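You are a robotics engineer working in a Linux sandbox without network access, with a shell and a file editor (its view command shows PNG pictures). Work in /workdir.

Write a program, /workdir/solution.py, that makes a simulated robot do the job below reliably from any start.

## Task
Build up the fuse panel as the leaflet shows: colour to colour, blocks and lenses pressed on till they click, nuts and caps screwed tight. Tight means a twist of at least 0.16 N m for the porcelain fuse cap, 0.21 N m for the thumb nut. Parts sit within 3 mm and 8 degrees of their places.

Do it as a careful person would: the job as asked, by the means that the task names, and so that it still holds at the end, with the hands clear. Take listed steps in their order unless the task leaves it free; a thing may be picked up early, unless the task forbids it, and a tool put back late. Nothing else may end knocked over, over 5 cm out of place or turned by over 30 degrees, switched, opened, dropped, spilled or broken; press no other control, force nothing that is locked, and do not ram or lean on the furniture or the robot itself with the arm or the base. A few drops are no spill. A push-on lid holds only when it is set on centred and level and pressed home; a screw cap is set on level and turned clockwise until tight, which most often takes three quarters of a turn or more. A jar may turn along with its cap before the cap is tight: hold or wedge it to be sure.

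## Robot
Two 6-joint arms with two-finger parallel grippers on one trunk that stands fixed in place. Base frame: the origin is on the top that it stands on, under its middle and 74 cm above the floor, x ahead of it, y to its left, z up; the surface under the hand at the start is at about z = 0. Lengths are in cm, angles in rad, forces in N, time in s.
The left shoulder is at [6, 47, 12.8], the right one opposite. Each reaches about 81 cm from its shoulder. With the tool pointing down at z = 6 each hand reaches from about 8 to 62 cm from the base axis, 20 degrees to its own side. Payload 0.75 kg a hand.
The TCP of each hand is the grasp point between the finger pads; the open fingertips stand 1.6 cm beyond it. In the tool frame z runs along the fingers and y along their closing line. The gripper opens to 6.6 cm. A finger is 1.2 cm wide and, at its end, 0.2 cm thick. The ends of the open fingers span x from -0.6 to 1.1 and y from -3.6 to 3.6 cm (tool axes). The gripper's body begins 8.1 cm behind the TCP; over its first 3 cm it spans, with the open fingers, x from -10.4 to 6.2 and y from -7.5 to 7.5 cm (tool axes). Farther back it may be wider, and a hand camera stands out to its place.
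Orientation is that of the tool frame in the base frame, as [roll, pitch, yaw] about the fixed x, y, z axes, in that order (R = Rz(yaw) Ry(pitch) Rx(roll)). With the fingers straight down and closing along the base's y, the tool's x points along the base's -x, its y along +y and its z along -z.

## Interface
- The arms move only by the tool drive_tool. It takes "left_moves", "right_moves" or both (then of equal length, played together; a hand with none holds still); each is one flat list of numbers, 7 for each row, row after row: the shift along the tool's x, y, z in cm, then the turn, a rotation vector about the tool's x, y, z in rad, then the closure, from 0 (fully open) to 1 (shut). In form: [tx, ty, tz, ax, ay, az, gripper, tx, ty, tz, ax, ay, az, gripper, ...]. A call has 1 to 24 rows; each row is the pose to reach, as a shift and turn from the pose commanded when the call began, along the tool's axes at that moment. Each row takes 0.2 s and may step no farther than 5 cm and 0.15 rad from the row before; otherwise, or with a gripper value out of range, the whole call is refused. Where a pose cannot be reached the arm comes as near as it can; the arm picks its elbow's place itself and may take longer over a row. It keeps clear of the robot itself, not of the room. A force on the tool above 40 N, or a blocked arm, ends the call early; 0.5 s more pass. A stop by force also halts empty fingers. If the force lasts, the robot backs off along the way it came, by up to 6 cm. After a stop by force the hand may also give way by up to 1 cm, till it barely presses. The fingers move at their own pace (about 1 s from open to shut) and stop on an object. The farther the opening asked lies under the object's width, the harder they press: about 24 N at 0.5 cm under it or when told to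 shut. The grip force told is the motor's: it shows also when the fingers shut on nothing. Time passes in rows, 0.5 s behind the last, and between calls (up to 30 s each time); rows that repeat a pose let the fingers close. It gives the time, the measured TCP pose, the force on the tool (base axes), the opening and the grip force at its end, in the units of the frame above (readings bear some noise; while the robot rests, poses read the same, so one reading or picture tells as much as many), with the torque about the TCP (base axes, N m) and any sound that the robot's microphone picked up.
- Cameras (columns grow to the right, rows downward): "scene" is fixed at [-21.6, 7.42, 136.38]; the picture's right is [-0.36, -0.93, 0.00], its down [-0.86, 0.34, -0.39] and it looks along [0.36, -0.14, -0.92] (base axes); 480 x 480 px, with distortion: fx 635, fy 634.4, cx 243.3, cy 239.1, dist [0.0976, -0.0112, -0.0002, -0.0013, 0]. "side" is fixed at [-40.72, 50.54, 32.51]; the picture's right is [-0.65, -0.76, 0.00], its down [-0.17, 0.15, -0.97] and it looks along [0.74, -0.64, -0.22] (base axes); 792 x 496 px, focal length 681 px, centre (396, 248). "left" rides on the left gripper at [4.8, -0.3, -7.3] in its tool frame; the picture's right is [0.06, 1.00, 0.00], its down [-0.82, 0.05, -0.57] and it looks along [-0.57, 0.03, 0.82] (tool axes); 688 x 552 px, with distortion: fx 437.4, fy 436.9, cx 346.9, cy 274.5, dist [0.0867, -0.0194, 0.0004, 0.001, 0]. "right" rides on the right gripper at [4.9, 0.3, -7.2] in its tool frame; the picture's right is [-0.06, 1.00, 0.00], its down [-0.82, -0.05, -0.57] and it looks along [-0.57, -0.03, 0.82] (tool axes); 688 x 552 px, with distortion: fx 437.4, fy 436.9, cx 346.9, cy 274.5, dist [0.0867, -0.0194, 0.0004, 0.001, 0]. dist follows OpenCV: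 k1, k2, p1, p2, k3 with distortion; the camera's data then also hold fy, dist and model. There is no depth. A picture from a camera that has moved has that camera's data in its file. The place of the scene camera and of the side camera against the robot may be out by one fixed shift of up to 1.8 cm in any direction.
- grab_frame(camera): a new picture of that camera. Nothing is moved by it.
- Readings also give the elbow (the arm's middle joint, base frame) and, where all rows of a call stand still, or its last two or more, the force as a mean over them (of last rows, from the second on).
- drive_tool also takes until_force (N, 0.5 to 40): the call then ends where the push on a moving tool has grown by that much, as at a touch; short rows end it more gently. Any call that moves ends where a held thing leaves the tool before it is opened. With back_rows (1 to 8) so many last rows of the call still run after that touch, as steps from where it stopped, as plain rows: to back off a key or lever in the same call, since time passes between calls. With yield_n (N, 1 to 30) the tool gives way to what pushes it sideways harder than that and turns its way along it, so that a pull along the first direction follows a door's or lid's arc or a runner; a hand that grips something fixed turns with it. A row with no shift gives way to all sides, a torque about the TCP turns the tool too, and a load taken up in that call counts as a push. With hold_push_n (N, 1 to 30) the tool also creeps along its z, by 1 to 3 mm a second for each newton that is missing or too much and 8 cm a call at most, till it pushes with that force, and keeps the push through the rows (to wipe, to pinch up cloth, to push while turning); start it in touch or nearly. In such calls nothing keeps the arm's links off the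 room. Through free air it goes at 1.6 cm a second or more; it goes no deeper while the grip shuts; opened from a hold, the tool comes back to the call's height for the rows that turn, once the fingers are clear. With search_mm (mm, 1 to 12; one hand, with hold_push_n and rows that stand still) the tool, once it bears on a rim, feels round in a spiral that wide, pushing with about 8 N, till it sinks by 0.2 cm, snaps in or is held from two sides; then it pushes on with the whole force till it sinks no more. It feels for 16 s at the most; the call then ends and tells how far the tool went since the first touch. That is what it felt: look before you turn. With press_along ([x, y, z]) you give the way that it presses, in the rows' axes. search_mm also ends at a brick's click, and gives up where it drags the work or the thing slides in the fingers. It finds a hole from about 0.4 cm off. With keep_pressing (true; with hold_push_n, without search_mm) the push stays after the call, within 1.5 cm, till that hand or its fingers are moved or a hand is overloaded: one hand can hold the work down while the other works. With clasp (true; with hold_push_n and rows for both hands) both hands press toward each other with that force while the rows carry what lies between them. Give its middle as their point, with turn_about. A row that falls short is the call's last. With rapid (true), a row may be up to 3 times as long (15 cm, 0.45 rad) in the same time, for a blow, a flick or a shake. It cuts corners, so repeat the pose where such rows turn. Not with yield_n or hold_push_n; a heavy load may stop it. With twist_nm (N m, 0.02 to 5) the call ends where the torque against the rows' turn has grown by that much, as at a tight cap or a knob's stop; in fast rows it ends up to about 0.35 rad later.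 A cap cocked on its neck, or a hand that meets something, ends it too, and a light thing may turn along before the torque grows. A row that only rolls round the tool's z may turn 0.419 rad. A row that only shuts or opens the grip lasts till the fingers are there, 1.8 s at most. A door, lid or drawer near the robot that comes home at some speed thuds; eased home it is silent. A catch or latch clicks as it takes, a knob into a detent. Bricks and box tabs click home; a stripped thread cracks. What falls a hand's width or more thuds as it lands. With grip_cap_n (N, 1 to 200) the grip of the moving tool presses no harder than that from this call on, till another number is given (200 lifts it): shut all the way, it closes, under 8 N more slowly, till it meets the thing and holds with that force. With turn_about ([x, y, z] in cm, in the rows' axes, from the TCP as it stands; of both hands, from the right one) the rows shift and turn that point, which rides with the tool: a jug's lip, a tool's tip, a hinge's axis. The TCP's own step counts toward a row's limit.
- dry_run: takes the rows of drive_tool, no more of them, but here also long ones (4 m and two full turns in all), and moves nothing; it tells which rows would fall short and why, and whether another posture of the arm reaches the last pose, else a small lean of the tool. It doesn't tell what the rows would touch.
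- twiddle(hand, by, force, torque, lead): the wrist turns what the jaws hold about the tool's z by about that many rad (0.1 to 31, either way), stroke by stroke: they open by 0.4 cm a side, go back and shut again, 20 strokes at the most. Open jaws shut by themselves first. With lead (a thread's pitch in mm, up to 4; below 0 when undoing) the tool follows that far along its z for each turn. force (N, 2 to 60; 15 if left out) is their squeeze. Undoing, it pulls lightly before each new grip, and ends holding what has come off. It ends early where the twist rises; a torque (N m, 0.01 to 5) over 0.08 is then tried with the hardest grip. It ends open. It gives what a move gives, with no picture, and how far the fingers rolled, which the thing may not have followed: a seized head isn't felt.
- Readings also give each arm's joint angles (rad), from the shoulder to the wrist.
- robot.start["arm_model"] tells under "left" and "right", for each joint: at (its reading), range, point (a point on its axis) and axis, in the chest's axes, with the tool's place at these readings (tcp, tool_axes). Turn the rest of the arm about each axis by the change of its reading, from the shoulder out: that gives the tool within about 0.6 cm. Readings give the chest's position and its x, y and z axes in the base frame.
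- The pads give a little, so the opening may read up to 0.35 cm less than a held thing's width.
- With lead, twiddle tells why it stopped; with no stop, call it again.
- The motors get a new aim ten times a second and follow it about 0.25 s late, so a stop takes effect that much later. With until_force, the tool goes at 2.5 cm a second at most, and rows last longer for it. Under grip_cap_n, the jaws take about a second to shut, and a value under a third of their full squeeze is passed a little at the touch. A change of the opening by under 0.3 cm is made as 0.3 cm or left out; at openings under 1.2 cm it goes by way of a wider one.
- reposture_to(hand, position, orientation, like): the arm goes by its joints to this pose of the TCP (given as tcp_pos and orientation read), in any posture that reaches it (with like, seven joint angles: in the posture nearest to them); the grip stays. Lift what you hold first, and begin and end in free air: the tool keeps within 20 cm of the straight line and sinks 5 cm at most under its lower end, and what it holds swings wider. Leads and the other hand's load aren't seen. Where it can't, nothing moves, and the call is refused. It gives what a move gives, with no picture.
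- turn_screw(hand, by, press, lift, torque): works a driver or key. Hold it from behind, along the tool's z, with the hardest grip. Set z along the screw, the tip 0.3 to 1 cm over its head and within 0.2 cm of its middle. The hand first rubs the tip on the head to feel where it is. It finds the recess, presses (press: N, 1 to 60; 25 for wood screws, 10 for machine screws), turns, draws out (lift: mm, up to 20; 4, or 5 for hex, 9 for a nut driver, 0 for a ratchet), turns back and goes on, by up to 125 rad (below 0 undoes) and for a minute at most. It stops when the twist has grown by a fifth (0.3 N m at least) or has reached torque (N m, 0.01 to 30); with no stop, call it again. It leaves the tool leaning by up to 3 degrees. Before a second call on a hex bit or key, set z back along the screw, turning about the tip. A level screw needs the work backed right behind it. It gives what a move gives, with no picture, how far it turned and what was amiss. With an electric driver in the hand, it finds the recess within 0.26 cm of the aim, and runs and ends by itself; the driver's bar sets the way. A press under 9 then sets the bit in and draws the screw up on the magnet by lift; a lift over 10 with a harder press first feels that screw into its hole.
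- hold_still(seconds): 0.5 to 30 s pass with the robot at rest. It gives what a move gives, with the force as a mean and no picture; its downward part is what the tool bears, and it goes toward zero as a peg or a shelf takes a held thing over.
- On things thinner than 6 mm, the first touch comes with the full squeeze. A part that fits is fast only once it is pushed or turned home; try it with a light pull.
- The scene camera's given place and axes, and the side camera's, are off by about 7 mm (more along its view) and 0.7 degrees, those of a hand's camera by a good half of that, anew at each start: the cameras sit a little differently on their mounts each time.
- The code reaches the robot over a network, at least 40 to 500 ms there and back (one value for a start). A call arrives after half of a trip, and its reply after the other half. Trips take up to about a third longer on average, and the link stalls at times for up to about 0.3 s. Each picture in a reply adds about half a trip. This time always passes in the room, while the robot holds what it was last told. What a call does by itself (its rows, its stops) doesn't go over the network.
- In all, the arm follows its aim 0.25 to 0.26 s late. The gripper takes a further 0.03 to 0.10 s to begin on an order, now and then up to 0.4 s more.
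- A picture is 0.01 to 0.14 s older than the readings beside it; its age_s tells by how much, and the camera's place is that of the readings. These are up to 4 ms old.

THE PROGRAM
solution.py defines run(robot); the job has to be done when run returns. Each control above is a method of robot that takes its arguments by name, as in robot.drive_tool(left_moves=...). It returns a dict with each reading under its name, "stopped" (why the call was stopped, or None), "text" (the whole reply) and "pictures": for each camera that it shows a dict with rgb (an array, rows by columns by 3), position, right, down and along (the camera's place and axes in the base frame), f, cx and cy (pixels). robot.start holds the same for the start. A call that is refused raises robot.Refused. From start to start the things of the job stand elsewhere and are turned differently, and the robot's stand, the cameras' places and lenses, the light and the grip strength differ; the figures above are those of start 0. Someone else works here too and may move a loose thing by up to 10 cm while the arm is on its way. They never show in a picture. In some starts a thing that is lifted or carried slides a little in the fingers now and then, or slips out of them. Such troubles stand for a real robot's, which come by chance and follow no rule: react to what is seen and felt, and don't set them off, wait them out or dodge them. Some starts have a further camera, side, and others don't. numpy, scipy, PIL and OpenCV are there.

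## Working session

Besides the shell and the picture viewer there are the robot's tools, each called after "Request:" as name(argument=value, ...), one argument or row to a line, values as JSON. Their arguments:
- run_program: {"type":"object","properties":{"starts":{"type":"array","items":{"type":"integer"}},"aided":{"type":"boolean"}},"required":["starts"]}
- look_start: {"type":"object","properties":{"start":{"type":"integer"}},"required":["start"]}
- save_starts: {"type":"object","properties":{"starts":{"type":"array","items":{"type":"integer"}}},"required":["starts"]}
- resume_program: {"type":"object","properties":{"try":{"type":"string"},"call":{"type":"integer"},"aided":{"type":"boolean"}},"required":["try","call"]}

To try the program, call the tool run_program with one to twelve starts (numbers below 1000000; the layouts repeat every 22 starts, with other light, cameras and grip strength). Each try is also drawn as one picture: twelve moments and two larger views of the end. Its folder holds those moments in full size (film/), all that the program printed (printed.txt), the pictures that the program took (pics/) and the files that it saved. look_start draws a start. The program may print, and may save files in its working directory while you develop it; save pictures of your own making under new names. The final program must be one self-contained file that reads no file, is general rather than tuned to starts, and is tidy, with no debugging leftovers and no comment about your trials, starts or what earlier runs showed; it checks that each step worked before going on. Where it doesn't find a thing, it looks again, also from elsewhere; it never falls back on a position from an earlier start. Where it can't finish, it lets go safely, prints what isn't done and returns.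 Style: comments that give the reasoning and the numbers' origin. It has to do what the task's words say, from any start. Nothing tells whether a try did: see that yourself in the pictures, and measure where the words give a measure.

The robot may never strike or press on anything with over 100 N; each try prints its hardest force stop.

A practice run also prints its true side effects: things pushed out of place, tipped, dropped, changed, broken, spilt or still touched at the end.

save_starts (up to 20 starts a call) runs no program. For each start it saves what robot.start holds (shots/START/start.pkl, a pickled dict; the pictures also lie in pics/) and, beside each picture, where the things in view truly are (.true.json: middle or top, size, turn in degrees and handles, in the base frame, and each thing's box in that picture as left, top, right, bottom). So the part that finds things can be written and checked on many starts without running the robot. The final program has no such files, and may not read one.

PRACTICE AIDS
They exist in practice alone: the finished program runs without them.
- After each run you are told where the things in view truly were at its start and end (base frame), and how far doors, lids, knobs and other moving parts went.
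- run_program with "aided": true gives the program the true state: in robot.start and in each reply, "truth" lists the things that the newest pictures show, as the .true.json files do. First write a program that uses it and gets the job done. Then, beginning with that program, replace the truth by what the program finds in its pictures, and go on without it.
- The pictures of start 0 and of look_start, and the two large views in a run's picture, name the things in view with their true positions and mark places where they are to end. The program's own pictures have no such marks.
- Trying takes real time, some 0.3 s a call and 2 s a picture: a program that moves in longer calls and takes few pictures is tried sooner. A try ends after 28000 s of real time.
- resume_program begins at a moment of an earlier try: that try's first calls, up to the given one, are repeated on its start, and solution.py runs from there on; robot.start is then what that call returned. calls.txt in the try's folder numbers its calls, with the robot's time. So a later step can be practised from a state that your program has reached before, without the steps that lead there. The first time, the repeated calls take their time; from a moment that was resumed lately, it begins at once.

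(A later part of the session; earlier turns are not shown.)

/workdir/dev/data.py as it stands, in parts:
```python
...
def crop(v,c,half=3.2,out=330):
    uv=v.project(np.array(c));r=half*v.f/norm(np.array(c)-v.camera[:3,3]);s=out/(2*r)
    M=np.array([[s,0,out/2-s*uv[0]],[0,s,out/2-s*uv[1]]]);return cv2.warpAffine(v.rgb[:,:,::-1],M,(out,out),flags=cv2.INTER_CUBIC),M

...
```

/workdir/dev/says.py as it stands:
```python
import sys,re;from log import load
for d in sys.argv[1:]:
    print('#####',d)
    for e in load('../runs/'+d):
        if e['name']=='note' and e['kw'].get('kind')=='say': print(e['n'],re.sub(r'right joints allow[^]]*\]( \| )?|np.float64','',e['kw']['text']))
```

Request:
run_program(
  starts=[44,45,46,47,49,50,51,52,54,55,58,63],
)

```text
start 44: the program ran to its end; ended at 2228 s after 1030 calls; force stops 0; side effects: none; picture: runs/017_start44/film.png
truly, at the start (base frame, cm): fuse panel middle [28.4, -14.6, 3.0], turned -94.0 degrees; cover plate middle [44.7, -15.5, 0.9], turned -89.0 degrees; green gauge ring middle [12.7, 20.1, 0.9], turned 85.0 degrees; green fuse cartridge middle [50.2, 10.4, 2.4], turned 116.0 degrees; red gauge ring middle [32.1, 8.2, 0.9], turned 140.0 degrees; red fuse cartridge middle [25.9, 13.7, 2.4], turned 26.0 degrees; blue gauge ring middle [16.9, -9.1, 0.9], turned -59.0 degrees; blue fuse cartridge middle [33.5, 14.5, 2.4], turned -45.0 degrees; blue terminal block middle [35.5, -41.7, 0.8], turned -34.0 degrees; green terminal block middle [15.8, -26.2, 0.8], turned -56.0 degrees; thumb nut middle [41.6, -51.7, 0.8], turned 23.0 degrees; thumb nut middle [16.9, -34.9, 0.8], turned -18.0 degrees; lamp lens middle [16.2, -15.9, 1.1], turned -72.0 degrees; lamp lens middle [34.5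, -34.4, 1.1], turned 15.0 degrees; lamp lens middle [56.2, -42.9, 1.1], turned -95.0 degrees; porcelain fuse cap middle [30.8, 20.7, 2.1], turned -132.0 degrees
truly, at the end (base frame, cm): fuse panel middle [28.4, -14.5, 3.0], turned -94.0 degrees; cover plate middle [28.5, -14.4, 4.9], turned -94.0 degrees; green gauge ring middle [31.8, -8.2, 4.0], turned 71.0 degrees; green fuse cartridge middle [31.8, -8.2, 5.9], turned 95.0 degrees; red gauge ring middle [31.4, -14.6, 4.0], turned -178.0 degrees; red fuse cartridge middle [31.4, -14.5, 5.9], turned 9.0 degrees; blue gauge ring middle [31.0, -21.2, 4.0], turned -77.0 degrees; blue fuse cartridge middle [31.1, -21.1, 5.9], turned -60.0 degrees; blue terminal block middle [31.7, -3.8, 2.6], turned 87.0 degrees; green terminal block middle [30.3, -25.4, 2.6], turned -93.0 degrees; thumb nut middle [24.9, -3.4, 5.2], turned -64.0 degrees; thumb nut middle [23.5, -25.0, 5.2], turned 23.0 degrees; lamp lens middle [24.2, -14.2, 5.5], turned -81.0 degrees; lamp lens middle [24.6, -7.7, 5.5], turned -30.0 degrees; lamp lens middle [23.8, -20.7, 5.5], turned 34.0 degrees; porcelain fuse cap middle [31.8, -8.2, 6.0], turned 166.0 degrees
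clock 2227.6 calls 1030

start 45: the program ran to its end; ended at 2240 s after 1073 calls; force stops 0; side effects: none; picture: runs/017_start45/film.png
truly, at the start (base frame, cm): fuse panel middle [14.9, -18.2, 3.0], turned 168.0 degrees; cover plate middle [42.7, -14.5, 0.9], turned -97.0 degrees; green gauge ring middle [11.4, -1.8, 0.9], turned 113.0 degrees; green fuse cartridge middle [6.9, 6.1, 2.4], turned 37.0 degrees; red gauge ring middle [22.2, 10.5, 0.9], turned -142.0 degrees; red fuse cartridge middle [14.4, 25.4, 2.4], turned 61.0 degrees; blue gauge ring middle [37.1, 13.2, 0.9], turned -171.0 degrees; blue fuse cartridge middle [37.4, 4.8, 2.4], turned 146.0 degrees; blue terminal block middle [52.1, -42.2, 0.8], turned 157.0 degrees; green terminal block middle [43.0, -34.2, 0.8], turned -142.0 degrees; thumb nut middle [30.9, -3.1, 0.8], turned 170.0 degrees; thumb nut middle [26.7, -44.7, 0.8], turned 105.0 degrees; lamp lens middle [31.5, -53.9, 1.1], turned -55.0 degrees; lamp lens middle [49.7, -32.9, 1.1], turned 27.0 degrees; lamp lens middle [29.5, -38.7, 1.1], turned 117.0 degrees; porcelain fuse cap middle [30.0, 19.2, 2.1], turned -175.0 degrees
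truly, at the end (base frame, cm): fuse panel middle [14.8, -18.2, 3.0], turned 168.0 degrees; cover plate middle [14.9, -18.1, 4.9], turned 168.0 degrees; green gauge ring middle [20.6, -22.6, 4.0], turned 167.0 degrees; green fuse cartridge middle [20.6, -22.4, 6.0], turned 37.0 degrees; red gauge ring middle [14.2, -21.2, 4.0], turned -114.0 degrees; red fuse cartridge middle [14.2, -21.1, 5.9], turned 39.0 degrees; blue gauge ring middle [7.8, -19.9, 4.0], turned -3.0 degrees; blue fuse cartridge middle [7.9, -19.8, 5.9], turned 145.0 degrees; blue terminal block middle [24.8, -23.0, 2.6], turned 168.0 degrees; green terminal block middle [3.7, -18.5, 2.6], turned -12.0 degrees; thumb nut middle [5.1, -11.8, 5.2], turned 67.0 degrees; thumb nut middle [26.2, -16.4, 5.2], turned -98.0 degrees; lamp lens middle [9.3, -12.7, 5.5], turned -140.0 degrees; lamp lens middle [15.7, -14.1, 5.5], turned -61.0 degrees; lamp lens middle [22.0, -15.5, 5.5], turned -114.0 degrees; porcelain fuse cap middle [20.5, -22.5, 6.0], turned 138.0 degrees
clock 2239.9 calls 1073

start 46: the program ran to its end; ended at 2208 s after 1013 calls; force stops 0; side effects: none; picture: runs/017_start46/film.png
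truly, at the start (base frame, cm): fuse panel middle [23.0, -22.9, 3.0], turned -88.0 degrees; cover plate middle [45.1, -13.9, 0.9], turned -89.0 degrees; green gauge ring middle [17.5, -6.0, 0.9], turned -113.0 degrees; green fuse cartridge middle [15.6, 3.5, 2.4], turned -38.0 degrees; red gauge ring middle [36.2, 5.0, 0.9], turned -102.0 degrees; red fuse cartridge middle [41.4, 23.7, 2.4], turned -127.0 degrees; blue gauge ring middle [50.1, 8.0, 0.9], turned 158.0 degrees; blue fuse cartridge middle [32.4, -1.3, 2.4], turned -75.0 degrees; blue terminal block middle [30.5, -41.3, 0.8], turned 4.0 degrees; green terminal block middle [39.3, -35.6, 0.8], turned -19.0 degrees; thumb nut middle [10.8, -31.3, 0.8], turned -69.0 degrees; thumb nut middle [44.3, -45.2, 0.8], turned 137.0 degrees; lamp lens middle [22.6, -43.0, 1.1], turned -53.0 degrees; lamp lens middle [38.7, -41.1, 1.1], turned -169.0 degrees; lamp lens middle [45.3, -35.3, 1.1], turned 67.0 degrees; porcelain fuse cap middle [27.1, 21.0, 2.1], turned -90.0 degrees
truly, at the end (base frame, cm): fuse panel middle [22.9, -22.9, 3.0], turned -88.0 degrees; cover plate middle [22.9, -22.8, 4.9], turned -87.0 degrees; green gauge ring middle [25.7, -16.3, 4.0], turned -141.0 degrees; green fuse cartridge middle [25.7, -16.3, 5.9], turned -94.0 degrees; red gauge ring middle [25.9, -22.8, 4.0], turned -85.0 degrees; red fuse cartridge middle [26.0, -22.7, 6.0], turned -146.0 degrees; blue gauge ring middle [26.1, -29.3, 4.0], turned 140.0 degrees; blue fuse cartridge middle [26.1, -29.3, 5.9], turned -79.0 degrees; blue terminal block middle [25.2, -12.0, 2.6], turned 92.0 degrees; green terminal block middle [25.9, -33.6, 2.6], turned 92.0 degrees; thumb nut middle [19.1, -33.8, 5.2], turned -21.0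 degrees; thumb nut middle [18.4, -12.2, 5.2], turned -22.0 degrees; lamp lens middle [18.7, -23.0, 5.5], turned -3.0 degrees; lamp lens middle [19.0, -29.5, 5.5], turned -151.0 degrees; lamp lens middle [18.5, -16.5, 5.5], turned 11.0 degrees; porcelain fuse cap middle [25.9, -22.8, 6.0], turned 117.0 degrees
trouble: the right hand does not get to its part
clock 2208.2 calls 1013

start 47: the program ran to its end; ended at 2521 s after 1082 calls; force stops 0; side effects: none; picture: runs/017_start47/film.png
truly, at the start (base frame, cm): fuse panel middle [16.0, -12.3, 3.0], turned -91.0 degrees; cover plate middle [36.4, -9.9, 0.9], turned 88.0 degrees; green gauge ring middle [20.5, 11.7, 0.9], turned -138.0 degrees; green fuse cartridge middle [27.3, 26.9, 2.4], turned -142.0 degrees; red gauge ring middle [40.1, 30.3, 0.9], turned 71.0 degrees; red fuse cartridge middle [36.5, 18.9, 2.4], turned 115.0 degrees; blue gauge ring middle [50.2, 15.9, 0.9], turned 104.0 degrees; blue fuse cartridge middle [12.8, 14.1, 2.4], turned -172.0 degrees; blue terminal block middle [24.5, -45.0, 0.8], turned -88.0 degrees; green terminal block middle [31.4, -34.3, 0.8], turned 30.0 degrees; thumb nut middle [37.5, -42.7, 0.8], turned -37.0 degrees; thumb nut middle [22.5, -38.1, 0.8], turned -89.0 degrees; lamp lens middle [26.1, -32.6, 1.1], turned 111.0 degrees; lamp lens middle [47.5, -32.1, 1.1], turned -162.0 degrees; lamp lens middle [47.0, -38.9, 1.1], turned 157.0 degrees; porcelain fuse cap middle [29.0, 8.6, 2.1], turned -85.0 degrees
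truly, at the end (base frame, cm): fuse panel middle [16.0, -12.2, 3.0], turned -91.0 degrees; cover plate middle [16.0, -12.1, 4.9], turned -91.0 degrees; green gauge ring middle [19.1, -5.8, 4.0], turned 8.0 degrees; green fuse cartridge middle [19.1, -5.6, 6.0], turned -168.0 degrees; red gauge ring middle [19.0, -12.3, 4.0], turned 70.0 degrees; red fuse cartridge middle [19.0, -12.2, 5.9], turned 109.0 degrees; blue gauge ring middle [18.8, -18.7, 4.0], turned -165.0 degrees; blue fuse cartridge middle [18.9, -18.6, 5.9], turned 174.0 degrees; blue terminal block middle [18.8, -1.4, 2.6], turned -91.0 degrees; green terminal block middle [18.4, -23.0, 2.6], turned 89.0 degrees; thumb nut middle [11.6, -22.9, 5.2], turned 21.0 degrees; thumb nut middle [12.0, -1.3, 5.2], turned -159.0 degrees; lamp lens middle [11.8, -12.1, 5.5], turned 155.0 degrees; lamp lens middle [11.7, -18.6, 5.5], turned 12.0 degrees; lamp lens middle [11.9, -5.6, 5.5], turned 137.0 degrees; porcelain fuse cap middle [19.1, -5.7, 6.0], turned 38.0 degrees
clock 2520.9 calls 1082

start 49: the program ran to its end; ended at 2387 s after 1056 calls; force stops 0; side effects: none; picture: runs/017_start49/film.png
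truly, at the start (base frame, cm): fuse panel middle [27.5, -15.0, 3.0], turned -90.0 degrees; cover plate middle [44.3, -19.9, 0.9], turned -88.0 degrees; green gauge ring middle [14.6, -11.3, 0.9], turned 23.0 degrees; green fuse cartridge middle [49.0, 2.1, 2.4], turned 143.0 degrees; red gauge ring middle [24.9, 17.5, 0.9], turned 81.0 degrees; red fuse cartridge middle [8.5, 22.6, 2.4], turned -24.0 degrees; blue gauge ring middle [19.7, 5.0, 0.9], turned 132.0 degrees; blue fuse cartridge middle [46.9, 23.9, 2.4], turned 174.0 degrees; blue terminal block middle [44.6, -41.7, 0.8], turned 165.0 degrees; green terminal block middle [45.0, -50.5, 0.8], turned -89.0 degrees; thumb nut middle [31.3, -39.1, 0.8], turned 78.0 degrees; thumb nut middle [37.3, -38.0, 0.8], turned -151.0 degrees; lamp lens middle [18.0, -30.5, 1.1], turned -92.0 degrees; lamp lens middle [29.1, -33.1, 1.1], turned 21.0 degrees; lamp lens middle [50.2, -46.8, 1.1], turned 171.0 degrees; porcelain fuse cap middle [34.1, 8.6, 2.1], turned 68.0 degrees
truly, at the end (base frame, cm): fuse panel middle [27.5, -14.9, 3.0], turned -89.0 degrees; cover plate middle [27.5, -14.8, 4.9], turned -89.0 degrees; green gauge ring middle [30.4, -8.5, 4.0], turned 2.0 degrees; green fuse cartridge middle [30.4, -8.4, 5.9], turned 156.0 degrees; red gauge ring middle [30.5, -14.9, 4.0], turned 67.0 degrees; red fuse cartridge middle [30.6, -14.9, 5.9], turned -54.0 degrees; blue gauge ring middle [30.5, -21.5, 4.0], turned 92.0 degrees; blue fuse cartridge middle [30.6, -21.4, 5.9], turned -141.0 degrees; blue terminal block middle [30.0, -4.1, 2.6], turned 91.0 degrees; green terminal block middle [30.2, -25.7, 2.6], turned 91.0 degrees; thumb nut middle [23.4, -25.8, 5.2], turned 157.0 degrees; thumb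 nut middle [23.2, -4.2, 5.2], turned 36.0 degrees; lamp lens middle [23.3, -15.0, 5.5], turned -91.0 degrees; lamp lens middle [23.3, -21.5, 5.5], turned 82.0 degrees; lamp lens middle [23.2, -8.5, 5.5], turned 162.0 degrees; porcelain fuse cap middle [30.5, -21.4, 6.0], turned 97.0 degrees
clock 2386.5 calls 1056

start 50: the program ran to its end; ended at 2345 s after 1118 calls; force stops 0; side effects: none; picture: runs/017_start50/film.png
truly, at the start (base frame, cm): fuse panel middle [23.4, -10.8, 3.0], turned -91.0 degrees; cover plate middle [39.5, -10.0, 0.9], turned -90.0 degrees; green gauge ring middle [27.6, 21.7, 0.9], turned 156.0 degrees; green fuse cartridge middle [31.5, 6.9, 2.4], turned 167.0 degrees; red gauge ring middle [11.7, 4.5, 0.9], turned -15.0 degrees; red fuse cartridge middle [10.1, -4.8, 2.4], turned -109.0 degrees; blue gauge ring middle [14.5, 20.6, 0.9], turned -63.0 degrees; blue fuse cartridge middle [47.1, 15.8, 2.4], turned -33.0 degrees; blue terminal block middle [39.2, -29.0, 0.8], turned 24.0 degrees; green terminal block middle [31.8, -41.8, 0.8], turned -13.0 degrees; thumb nut middle [39.6, -40.0, 0.8], turned 9.0 degrees; thumb nut middle [19.1, -29.2, 0.8], turned 145.0 degrees; lamp lens middle [39.2, -45.0, 1.1], turned -165.0 degrees; lamp lens middle [12.2, -31.3, 1.1], turned 141.0 degrees; lamp lens middle [2.6, -12.3, 1.1], turned 73.0 degrees; porcelain fuse cap middle [26.0, 14.4, 2.1], turned 112.0 degrees
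truly, at the end (base frame, cm): fuse panel middle [23.4, -10.6, 3.0], turned -91.0 degrees; cover plate middle [23.4, -10.5, 4.9], turned -91.0 degrees; green gauge ring middle [26.5, -4.2, 4.0], turned 174.0 degrees; green fuse cartridge middle [26.5, -4.1, 5.9], turned 149.0 degrees; red gauge ring middle [26.4, -10.7, 4.0], turned 101.0 degrees; red fuse cartridge middle [26.4, -10.7, 5.9], turned -60.0 degrees; blue gauge ring middle [26.2, -17.1, 4.0], turned -109.0 degrees; blue fuse cartridge middle [26.3, -17.0, 5.9], turned 26.0 degrees; blue terminal block middle [26.2, 0.1, 2.6], turned -91.0 degrees; green terminal block middle [25.8, -21.4, 2.6], turned -91.0 degrees; thumb nut middle [19.0, -21.3, 5.2], turned 72.0 degrees; thumb nut middle [19.4, 0.3, 5.2], turned -77.0 degrees; lamp lens middle [19.3, -4.0, 5.5], turned -167.0 degrees; lamp lens middle [19.1, -17.0, 5.5], turned 85.0 degrees; lamp lens middle [19.2, -10.5, 5.5], turned 169.0 degrees; porcelain fuse cap middle [26.5, -4.2, 6.0], turned 164.0 degrees
clock 2345.2 calls 1118

start 51: the program ran to its end; ended at 2545 s after 1175 calls; force stops 0; side effects: none; picture: runs/017_start51/film.png
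truly, at the start (base frame, cm): fuse panel middle [23.5, -10.6, 3.0], turned -88.0 degrees; cover plate middle [39.5, -10.0, 0.9], turned -90.0 degrees; green gauge ring middle [50.1, 22.7, 0.9], turned 64.0 degrees; green fuse cartridge middle [17.3, 19.5, 2.4], turned 25.0 degrees; red gauge ring middle [43.5, 22.7, 0.9], turned 70.0 degrees; red fuse cartridge middle [30.7, 28.8, 2.4], turned -144.0 degrees; blue gauge ring middle [11.9, 6.9, 0.9], turned 19.0 degrees; blue fuse cartridge middle [24.4, 11.3, 2.4], turned -76.0 degrees; blue terminal block middle [6.3, -20.7, 0.8], turned -146.0 degrees; green terminal block middle [40.0, -35.8, 0.8], turned -154.0 degrees; thumb nut middle [42.4, -28.4, 0.8], turned 29.0 degrees; thumb nut middle [21.5, -35.5, 0.8], turned 75.0 degrees; lamp lens middle [4.3, -31.2, 1.1], turned 6.0 degrees; lamp lens middle [51.1, -40.5, 1.1], turned 12.0 degrees; lamp lens middle [34.9, -35.9, 1.1], turned -45.0 degrees; porcelain fuse cap middle [24.5, 21.0, 2.1], turned -42.0 degrees
truly, at the end (base frame, cm): fuse panel middle [23.5, -10.4, 3.0], turned -87.0 degrees; cover plate middle [23.6, -10.3, 4.9], turned -88.0 degrees; green gauge ring middle [26.2, -3.9, 4.0], turned 97.0 degrees; green fuse cartridge middle [26.2, -3.8, 5.9], turned -1.0 degrees; red gauge ring middle [26.5, -10.4, 4.0], turned -148.0 degrees; red fuse cartridge middle [26.5, -10.4, 5.9], turned -78.0 degrees; blue gauge ring middle [26.7, -16.8, 4.0], turned -1.0 degrees; blue fuse cartridge middle [26.8, -16.8, 5.9], turned -111.0 degrees; blue terminal block middle [25.7, 0.5, 2.6], turned 93.0 degrees; green terminal block middle [26.6, -21.1, 2.6], turned 93.0 degrees; thumb nut middle [19.8, -21.4, 5.2], turned 79.0 degrees; thumb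 nut middle [18.9, 0.2, 5.2], turned -107.0 degrees; lamp lens middle [19.6, -17.1, 5.5], turned -13.0 degrees; lamp lens middle [19.1, -4.1, 5.5], turned -3.0 degrees; lamp lens middle [19.3, -10.6, 5.5], turned -13.0 degrees; porcelain fuse cap middle [26.5, -10.3, 6.0], turned 159.0 degrees
clock 2545.1 calls 1175

start 52: the program ran to its end; ended at 2686 s after 1033 calls; force stops 0; side effects: none; picture: runs/017_start52/film.png
truly, at the start (base frame, cm): fuse panel middle [27.4, -15.9, 3.0], turned -90.0 degrees; cover plate middle [45.1, -17.7, 0.9], turned -94.0 degrees; green gauge ring middle [36.6, 26.2, 0.9], turned 35.0 degrees; green fuse cartridge middle [20.6, 13.9, 2.4], turned -15.0 degrees; red gauge ring middle [50.5, 4.3, 0.9], turned 107.0 degrees; red fuse cartridge middle [9.5, 1.0, 2.4], turned -104.0 degrees; blue gauge ring middle [14.1, -2.5, 0.9], turned 125.0 degrees; blue fuse cartridge middle [50.2, 20.9, 2.4], turned -84.0 degrees; blue terminal block middle [50.3, -35.6, 0.8], turned 86.0 degrees; green terminal block middle [30.0, -37.9, 0.8], turned 127.0 degrees; thumb nut middle [47.6, -46.2, 0.8], turned -178.0 degrees; thumb nut middle [33.0, -51.3, 0.8], turned 32.0 degrees; lamp lens middle [31.9, -43.9, 1.1], turned 25.0 degrees; lamp lens middle [10.4, -23.9, 1.1], turned -71.0 degrees; lamp lens middle [19.5, -34.9, 1.1], turned 38.0 degrees; porcelain fuse cap middle [13.6, -13.1, 2.1], turned 59.0 degrees
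truly, at the end (base frame, cm): fuse panel middle [27.4, -15.8, 3.0], turned -90.0 degrees; cover plate middle [27.4, -15.7, 4.9], turned -89.0 degrees; green gauge ring middle [30.3, -9.4, 4.0], turned -9.0 degrees; green fuse cartridge middle [30.3, -9.3, 5.9], turned -28.0 degrees; red gauge ring middle [30.3, -15.9, 4.0], turned -178.0 degrees; red fuse cartridge middle [30.4, -15.8, 5.9], turned -26.0 degrees; blue gauge ring middle [30.3, -22.3, 4.0], turned 111.0 degrees; blue fuse cartridge middle [30.3, -22.3, 5.9], turned -99.0 degrees; blue terminal block middle [30.0, -5.0, 2.6], turned 90.0 degrees; green terminal block middle [30.0, -26.6, 2.6], turned -90.0 degrees; thumb nut middle [23.2, -5.0, 5.2], turned 22.0 degrees; thumb nut middle [23.2, -26.6, 5.2], turned -161.0 degrees; lamp lens middle [23.2, -15.8, 5.5], turned 86.0 degrees; lamp lens middle [23.2, -9.3, 5.5], turned -153.0 degrees; lamp lens middle [23.2, -22.3, 5.5], turned 42.0 degrees; porcelain fuse cap middle [30.4, -9.3, 6.0], turned -23.0 degrees
clock 2685.8 calls 1033

start 54: the program ran to its end; ended at 2300 s after 1105 calls; force stops 0; side effects: none; picture: runs/017_start54/film.png
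truly, at the start (base frame, cm): fuse panel middle [27.7, -16.6, 3.0], turned -88.0 degrees; cover plate middle [44.5, -15.8, 0.9], turned -89.0 degrees; green gauge ring middle [51.4, 2.6, 0.9], turned -158.0 degrees; green fuse cartridge middle [33.1, 10.7, 2.4], turned 51.0 degrees; red gauge ring middle [10.2, -4.0, 0.9], turned -153.0 degrees; red fuse cartridge middle [53.8, 19.4, 2.4], turned 164.0 degrees; blue gauge ring middle [35.0, 1.7, 0.9], turned 65.0 degrees; blue fuse cartridge middle [35.1, 26.7, 2.4], turned -143.0 degrees; blue terminal block middle [35.1, -38.7, 0.8], turned 155.0 degrees; green terminal block middle [15.8, -15.6, 0.8], turned -129.0 degrees; thumb nut middle [23.6, -36.2, 0.8], turned 1.0 degrees; thumb nut middle [27.9, -51.0, 0.8], turned -123.0 degrees; lamp lens middle [50.4, -34.7, 1.1], turned -97.0 degrees; lamp lens middle [7.0, -33.9, 1.1], turned -159.0 degrees; lamp lens middle [37.8, -52.6, 1.1], turned -27.0 degrees; porcelain fuse cap middle [26.4, 7.3, 2.1], turned 138.0 degrees
truly, at the end (base frame, cm): fuse panel middle [27.6, -16.7, 3.0], turned -89.0 degrees; cover plate middle [27.6, -16.7, 4.9], turned -89.0 degrees; green gauge ring middle [30.4, -10.2, 4.0], turned -122.0 degrees; green fuse cartridge middle [30.4, -10.1, 5.9], turned 29.0 degrees; red gauge ring middle [30.5, -16.7, 4.0], turned -110.0 degrees; red fuse cartridge middle [30.6, -16.5, 6.0], turned 145.0 degrees; blue gauge ring middle [30.7, -23.1, 4.0], turned -85.0 degrees; blue fuse cartridge middle [30.7, -23.0, 5.9], turned -149.0 degrees; blue terminal block middle [29.9, -5.9, 2.6], turned -88.0 degrees; green terminal block middle [30.4, -27.5, 2.6], turned -88.0 degrees; thumb nut middle [23.1, -6.0, 5.1], turned 139.0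 degrees; thumb nut middle [23.7, -27.6, 5.1], turned 39.0 degrees; lamp lens middle [23.4, -16.8, 5.5], turned 138.0 degrees; lamp lens middle [23.5, -23.3, 5.5], turned 159.0 degrees; lamp lens middle [23.2, -10.3, 5.5], turned 51.0 degrees; porcelain fuse cap middle [30.7, -23.1, 6.0], turned 131.0 degrees
clock 2299.7 calls 1105

start 55: the program ran to its end; ended at 2267 s after 1122 calls; force stops 0; side effects: none; picture: runs/017_start55/film.png
truly, at the start (base frame, cm): fuse panel middle [27.3, -14.7, 3.0], turned -89.0 degrees; cover plate middle [43.6, -13.0, 0.9], turned -92.0 degrees; green gauge ring middle [34.0, 10.1, 0.9], turned -27.0 degrees; green fuse cartridge middle [28.5, 15.2, 2.4], turned -169.0 degrees; red gauge ring middle [59.3, 11.4, 0.9], turned -137.0 degrees; red fuse cartridge middle [31.5, 20.8, 2.4], turned 78.0 degrees; blue gauge ring middle [51.1, 14.3, 0.9], turned -59.0 degrees; blue fuse cartridge middle [43.1, 23.7, 1.0], turned 5.0 degrees; blue terminal block middle [47.8, -45.9, 0.8], turned -114.0 degrees; green terminal block middle [41.3, -45.7, 0.8], turned 177.0 degrees; thumb nut middle [28.6, -33.8, 0.8], turned -100.0 degrees; thumb nut middle [36.4, -36.8, 0.8], turned -168.0 degrees; lamp lens middle [11.5, -13.9, 1.1], turned -149.0 degrees; lamp lens middle [41.2, -36.6, 1.1], turned -40.0 degrees; lamp lens middle [30.4, -40.1, 1.1], turned -140.0 degrees; porcelain fuse cap middle [4.7, 14.5, 2.1], turned 5.0 degrees
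truly, at the end (base frame, cm): fuse panel middle [27.2, -14.5, 3.0], turned -89.0 degrees; cover plate middle [27.2, -14.4, 4.9], turned -88.0 degrees; green gauge ring middle [30.1, -8.0, 4.0], turned -38.0 degrees; green fuse cartridge middle [30.1, -8.0, 5.9], turned -178.0 degrees; red gauge ring middle [30.2, -14.6, 4.0], turned 87.0 degrees; red fuse cartridge middle [30.2, -14.5, 5.9], turned 65.0 degrees; blue gauge ring middle [30.3, -21.0, 4.0], turned -75.0 degrees; blue fuse cartridge middle [30.4, -20.9, 6.0], turned 83.0 degrees; blue terminal block middle [29.6, -3.7, 2.6], turned 91.0 degrees; green terminal block middle [30.1, -25.3, 2.6], turned 91.0 degrees; thumb nut middle [22.8, -3.8, 5.2], turned 70.0 degrees; thumb nut middle [23.3, -25.4, 5.2], turned -88.0 degrees; lamp lens middle [23.2, -21.1, 5.5], turned -163.0 degrees; lamp lens middle [23.0, -14.6, 5.5], turned -3.0 degrees; lamp lens middle [22.9, -8.1, 5.5], turned -164.0 degrees; porcelain fuse cap middle [30.1, -8.0, 6.1], turned 158.0 degrees
clock 2267.1 calls 1122

start 58: the program ran to its end; ended at 2810 s after 1111 calls; force stops 0; side effects: none; picture: runs/017_start58/film.png
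truly, at the start (base frame, cm): fuse panel middle [27.5, -15.0, 3.0], turned -90.0 degrees; cover plate middle [44.0, -18.2, 0.9], turned -91.0 degrees; green gauge ring middle [49.1, 19.3, 0.9], turned -103.0 degrees; green fuse cartridge middle [48.7, 2.3, 2.4], turned -165.0 degrees; red gauge ring middle [36.9, 19.1, 0.9], turned -8.0 degrees; red fuse cartridge middle [28.1, 24.2, 2.4], turned -62.0 degrees; blue gauge ring middle [15.7, 13.7, 0.9], turned 19.0 degrees; blue fuse cartridge middle [13.5, -15.7, 2.4], turned 51.0 degrees; blue terminal block middle [33.2, -40.1, 0.8], turned -92.0 degrees; green terminal block middle [27.1, -33.1, 0.8], turned -22.0 degrees; thumb nut middle [43.1, -38.4, 0.8], turned -176.0 degrees; thumb nut middle [16.3, -32.8, 0.8], turned 66.0 degrees; lamp lens middle [41.4, -45.7, 1.1], turned -33.0 degrees; lamp lens middle [16.6, -26.0, 1.1], turned -61.0 degrees; lamp lens middle [26.1, -54.4, 1.1], turned 65.0 degrees; porcelain fuse cap middle [7.5, 6.8, 2.1], turned 99.0 degrees
truly, at the end (base frame, cm): fuse panel middle [27.5, -14.9, 3.0], turned -90.0 degrees; cover plate middle [27.5, -14.8, 4.9], turned -89.0 degrees; green gauge ring middle [30.4, -8.4, 4.0], turned -118.0 degrees; green fuse cartridge middle [30.4, -8.4, 5.9], turned -136.0 degrees; red gauge ring middle [30.4, -14.9, 4.0], turned -144.0 degrees; red fuse cartridge middle [30.4, -14.8, 5.9], turned -79.0 degrees; blue gauge ring middle [30.4, -21.4, 4.0], turned 8.0 degrees; blue fuse cartridge middle [30.5, -21.3, 5.9], turned 34.0 degrees; blue terminal block middle [30.0, -4.0, 2.6], turned -90.0 degrees; green terminal block middle [30.1, -25.6, 2.6], turned -89.0 degrees; thumb nut middle [23.2, -4.1, 5.2], turned 5.0 degrees;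 thumb nut middle [23.3, -25.7, 5.2], turned 144.0 degrees; lamp lens middle [23.3, -14.9, 5.5], turned 87.0 degrees; lamp lens middle [23.2, -8.4, 5.5], turned -81.0 degrees; lamp lens middle [23.3, -21.4, 5.5], turned 36.0 degrees; porcelain fuse cap middle [30.5, -21.3, 6.0], turned -129.0 degrees
trouble: something is in the way of the left hand
trouble: something is in the way of the left hand
clock 2809.5 calls 1111

start 63: the program ran to its end; ended at 2358 s after 1127 calls; force stops 0; side effects: none; picture: runs/017_start63/film.png
truly, at the start (base frame, cm): fuse panel middle [28.7, -14.4, 3.0], turned -90.0 degrees; cover plate middle [44.5, -15.0, 0.9], turned -90.0 degrees; green gauge ring middle [49.7, 2.8, 0.9], turned -93.0 degrees; green fuse cartridge middle [22.6, 1.8, 2.4], turned 86.0 degrees; red gauge ring middle [18.1, 14.1, 0.9], turned -48.0 degrees; red fuse cartridge middle [22.5, 6.3, 2.4], turned -69.0 degrees; blue gauge ring middle [55.4, 21.2, 0.9], turned -86.0 degrees; blue fuse cartridge middle [32.6, 22.2, 2.4], turned -171.0 degrees; blue terminal block middle [34.1, -33.6, 0.8], turned -122.0 degrees; green terminal block middle [38.2, -45.5, 0.8], turned 11.0 degrees; thumb nut middle [16.0, -34.7, 0.8], turned -64.0 degrees; thumb nut middle [19.9, -49.2, 0.8], turned 97.0 degrees; lamp lens middle [45.5, -33.8, 1.1], turned 12.0 degrees; lamp lens middle [15.9, -16.0, 1.1], turned 28.0 degrees; lamp lens middle [43.0, -38.5, 1.1], turned -5.0 degrees; porcelain fuse cap middle [10.3, -6.9, 2.1], turned 73.0 degrees
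truly, at the end (base frame, cm): fuse panel middle [28.7, -14.2, 3.0], turned -90.0 degrees; cover plate middle [28.7, -14.1, 4.9], turned -90.0 degrees; green gauge ring middle [31.6, -7.8, 4.0], turned 58.0 degrees; green fuse cartridge middle [31.7, -7.8, 5.9], turned 73.0 degrees; red gauge ring middle [31.6, -14.3, 4.0], turned 8.0 degrees; red fuse cartridge middle [31.7, -14.2, 5.9], turned -98.0 degrees; blue gauge ring middle [31.7, -20.8, 4.0], turned 12.0 degrees; blue fuse cartridge middle [31.7, -20.7, 5.9], turned 178.0 degrees; blue terminal block middle [31.2, -3.4, 2.6], turned -90.0 degrees; green terminal block middle [31.3, -25.0, 2.6], turned 90.0 degrees; thumb nut middle [24.5, -25.1, 5.2], turned 54.0 degrees; thumb nut middle [24.4, -3.5, 5.2], turned -55.0 degrees; lamp lens middle [24.5, -14.3, 5.5], turned 48.0 degrees; lamp lens middle [24.5, -20.8, 5.5], turned 35.0 degrees; lamp lens middle [24.5, -7.8, 5.5], turned -32.0 degrees; porcelain fuse cap middle [31.7, -20.7, 6.0], turned -45.0 degrees
trouble: the right hand does not get to its part
trouble: the right hand does not get to its part
trouble: the right hand does not get to its part
clock 2357.6 calls 1127
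```

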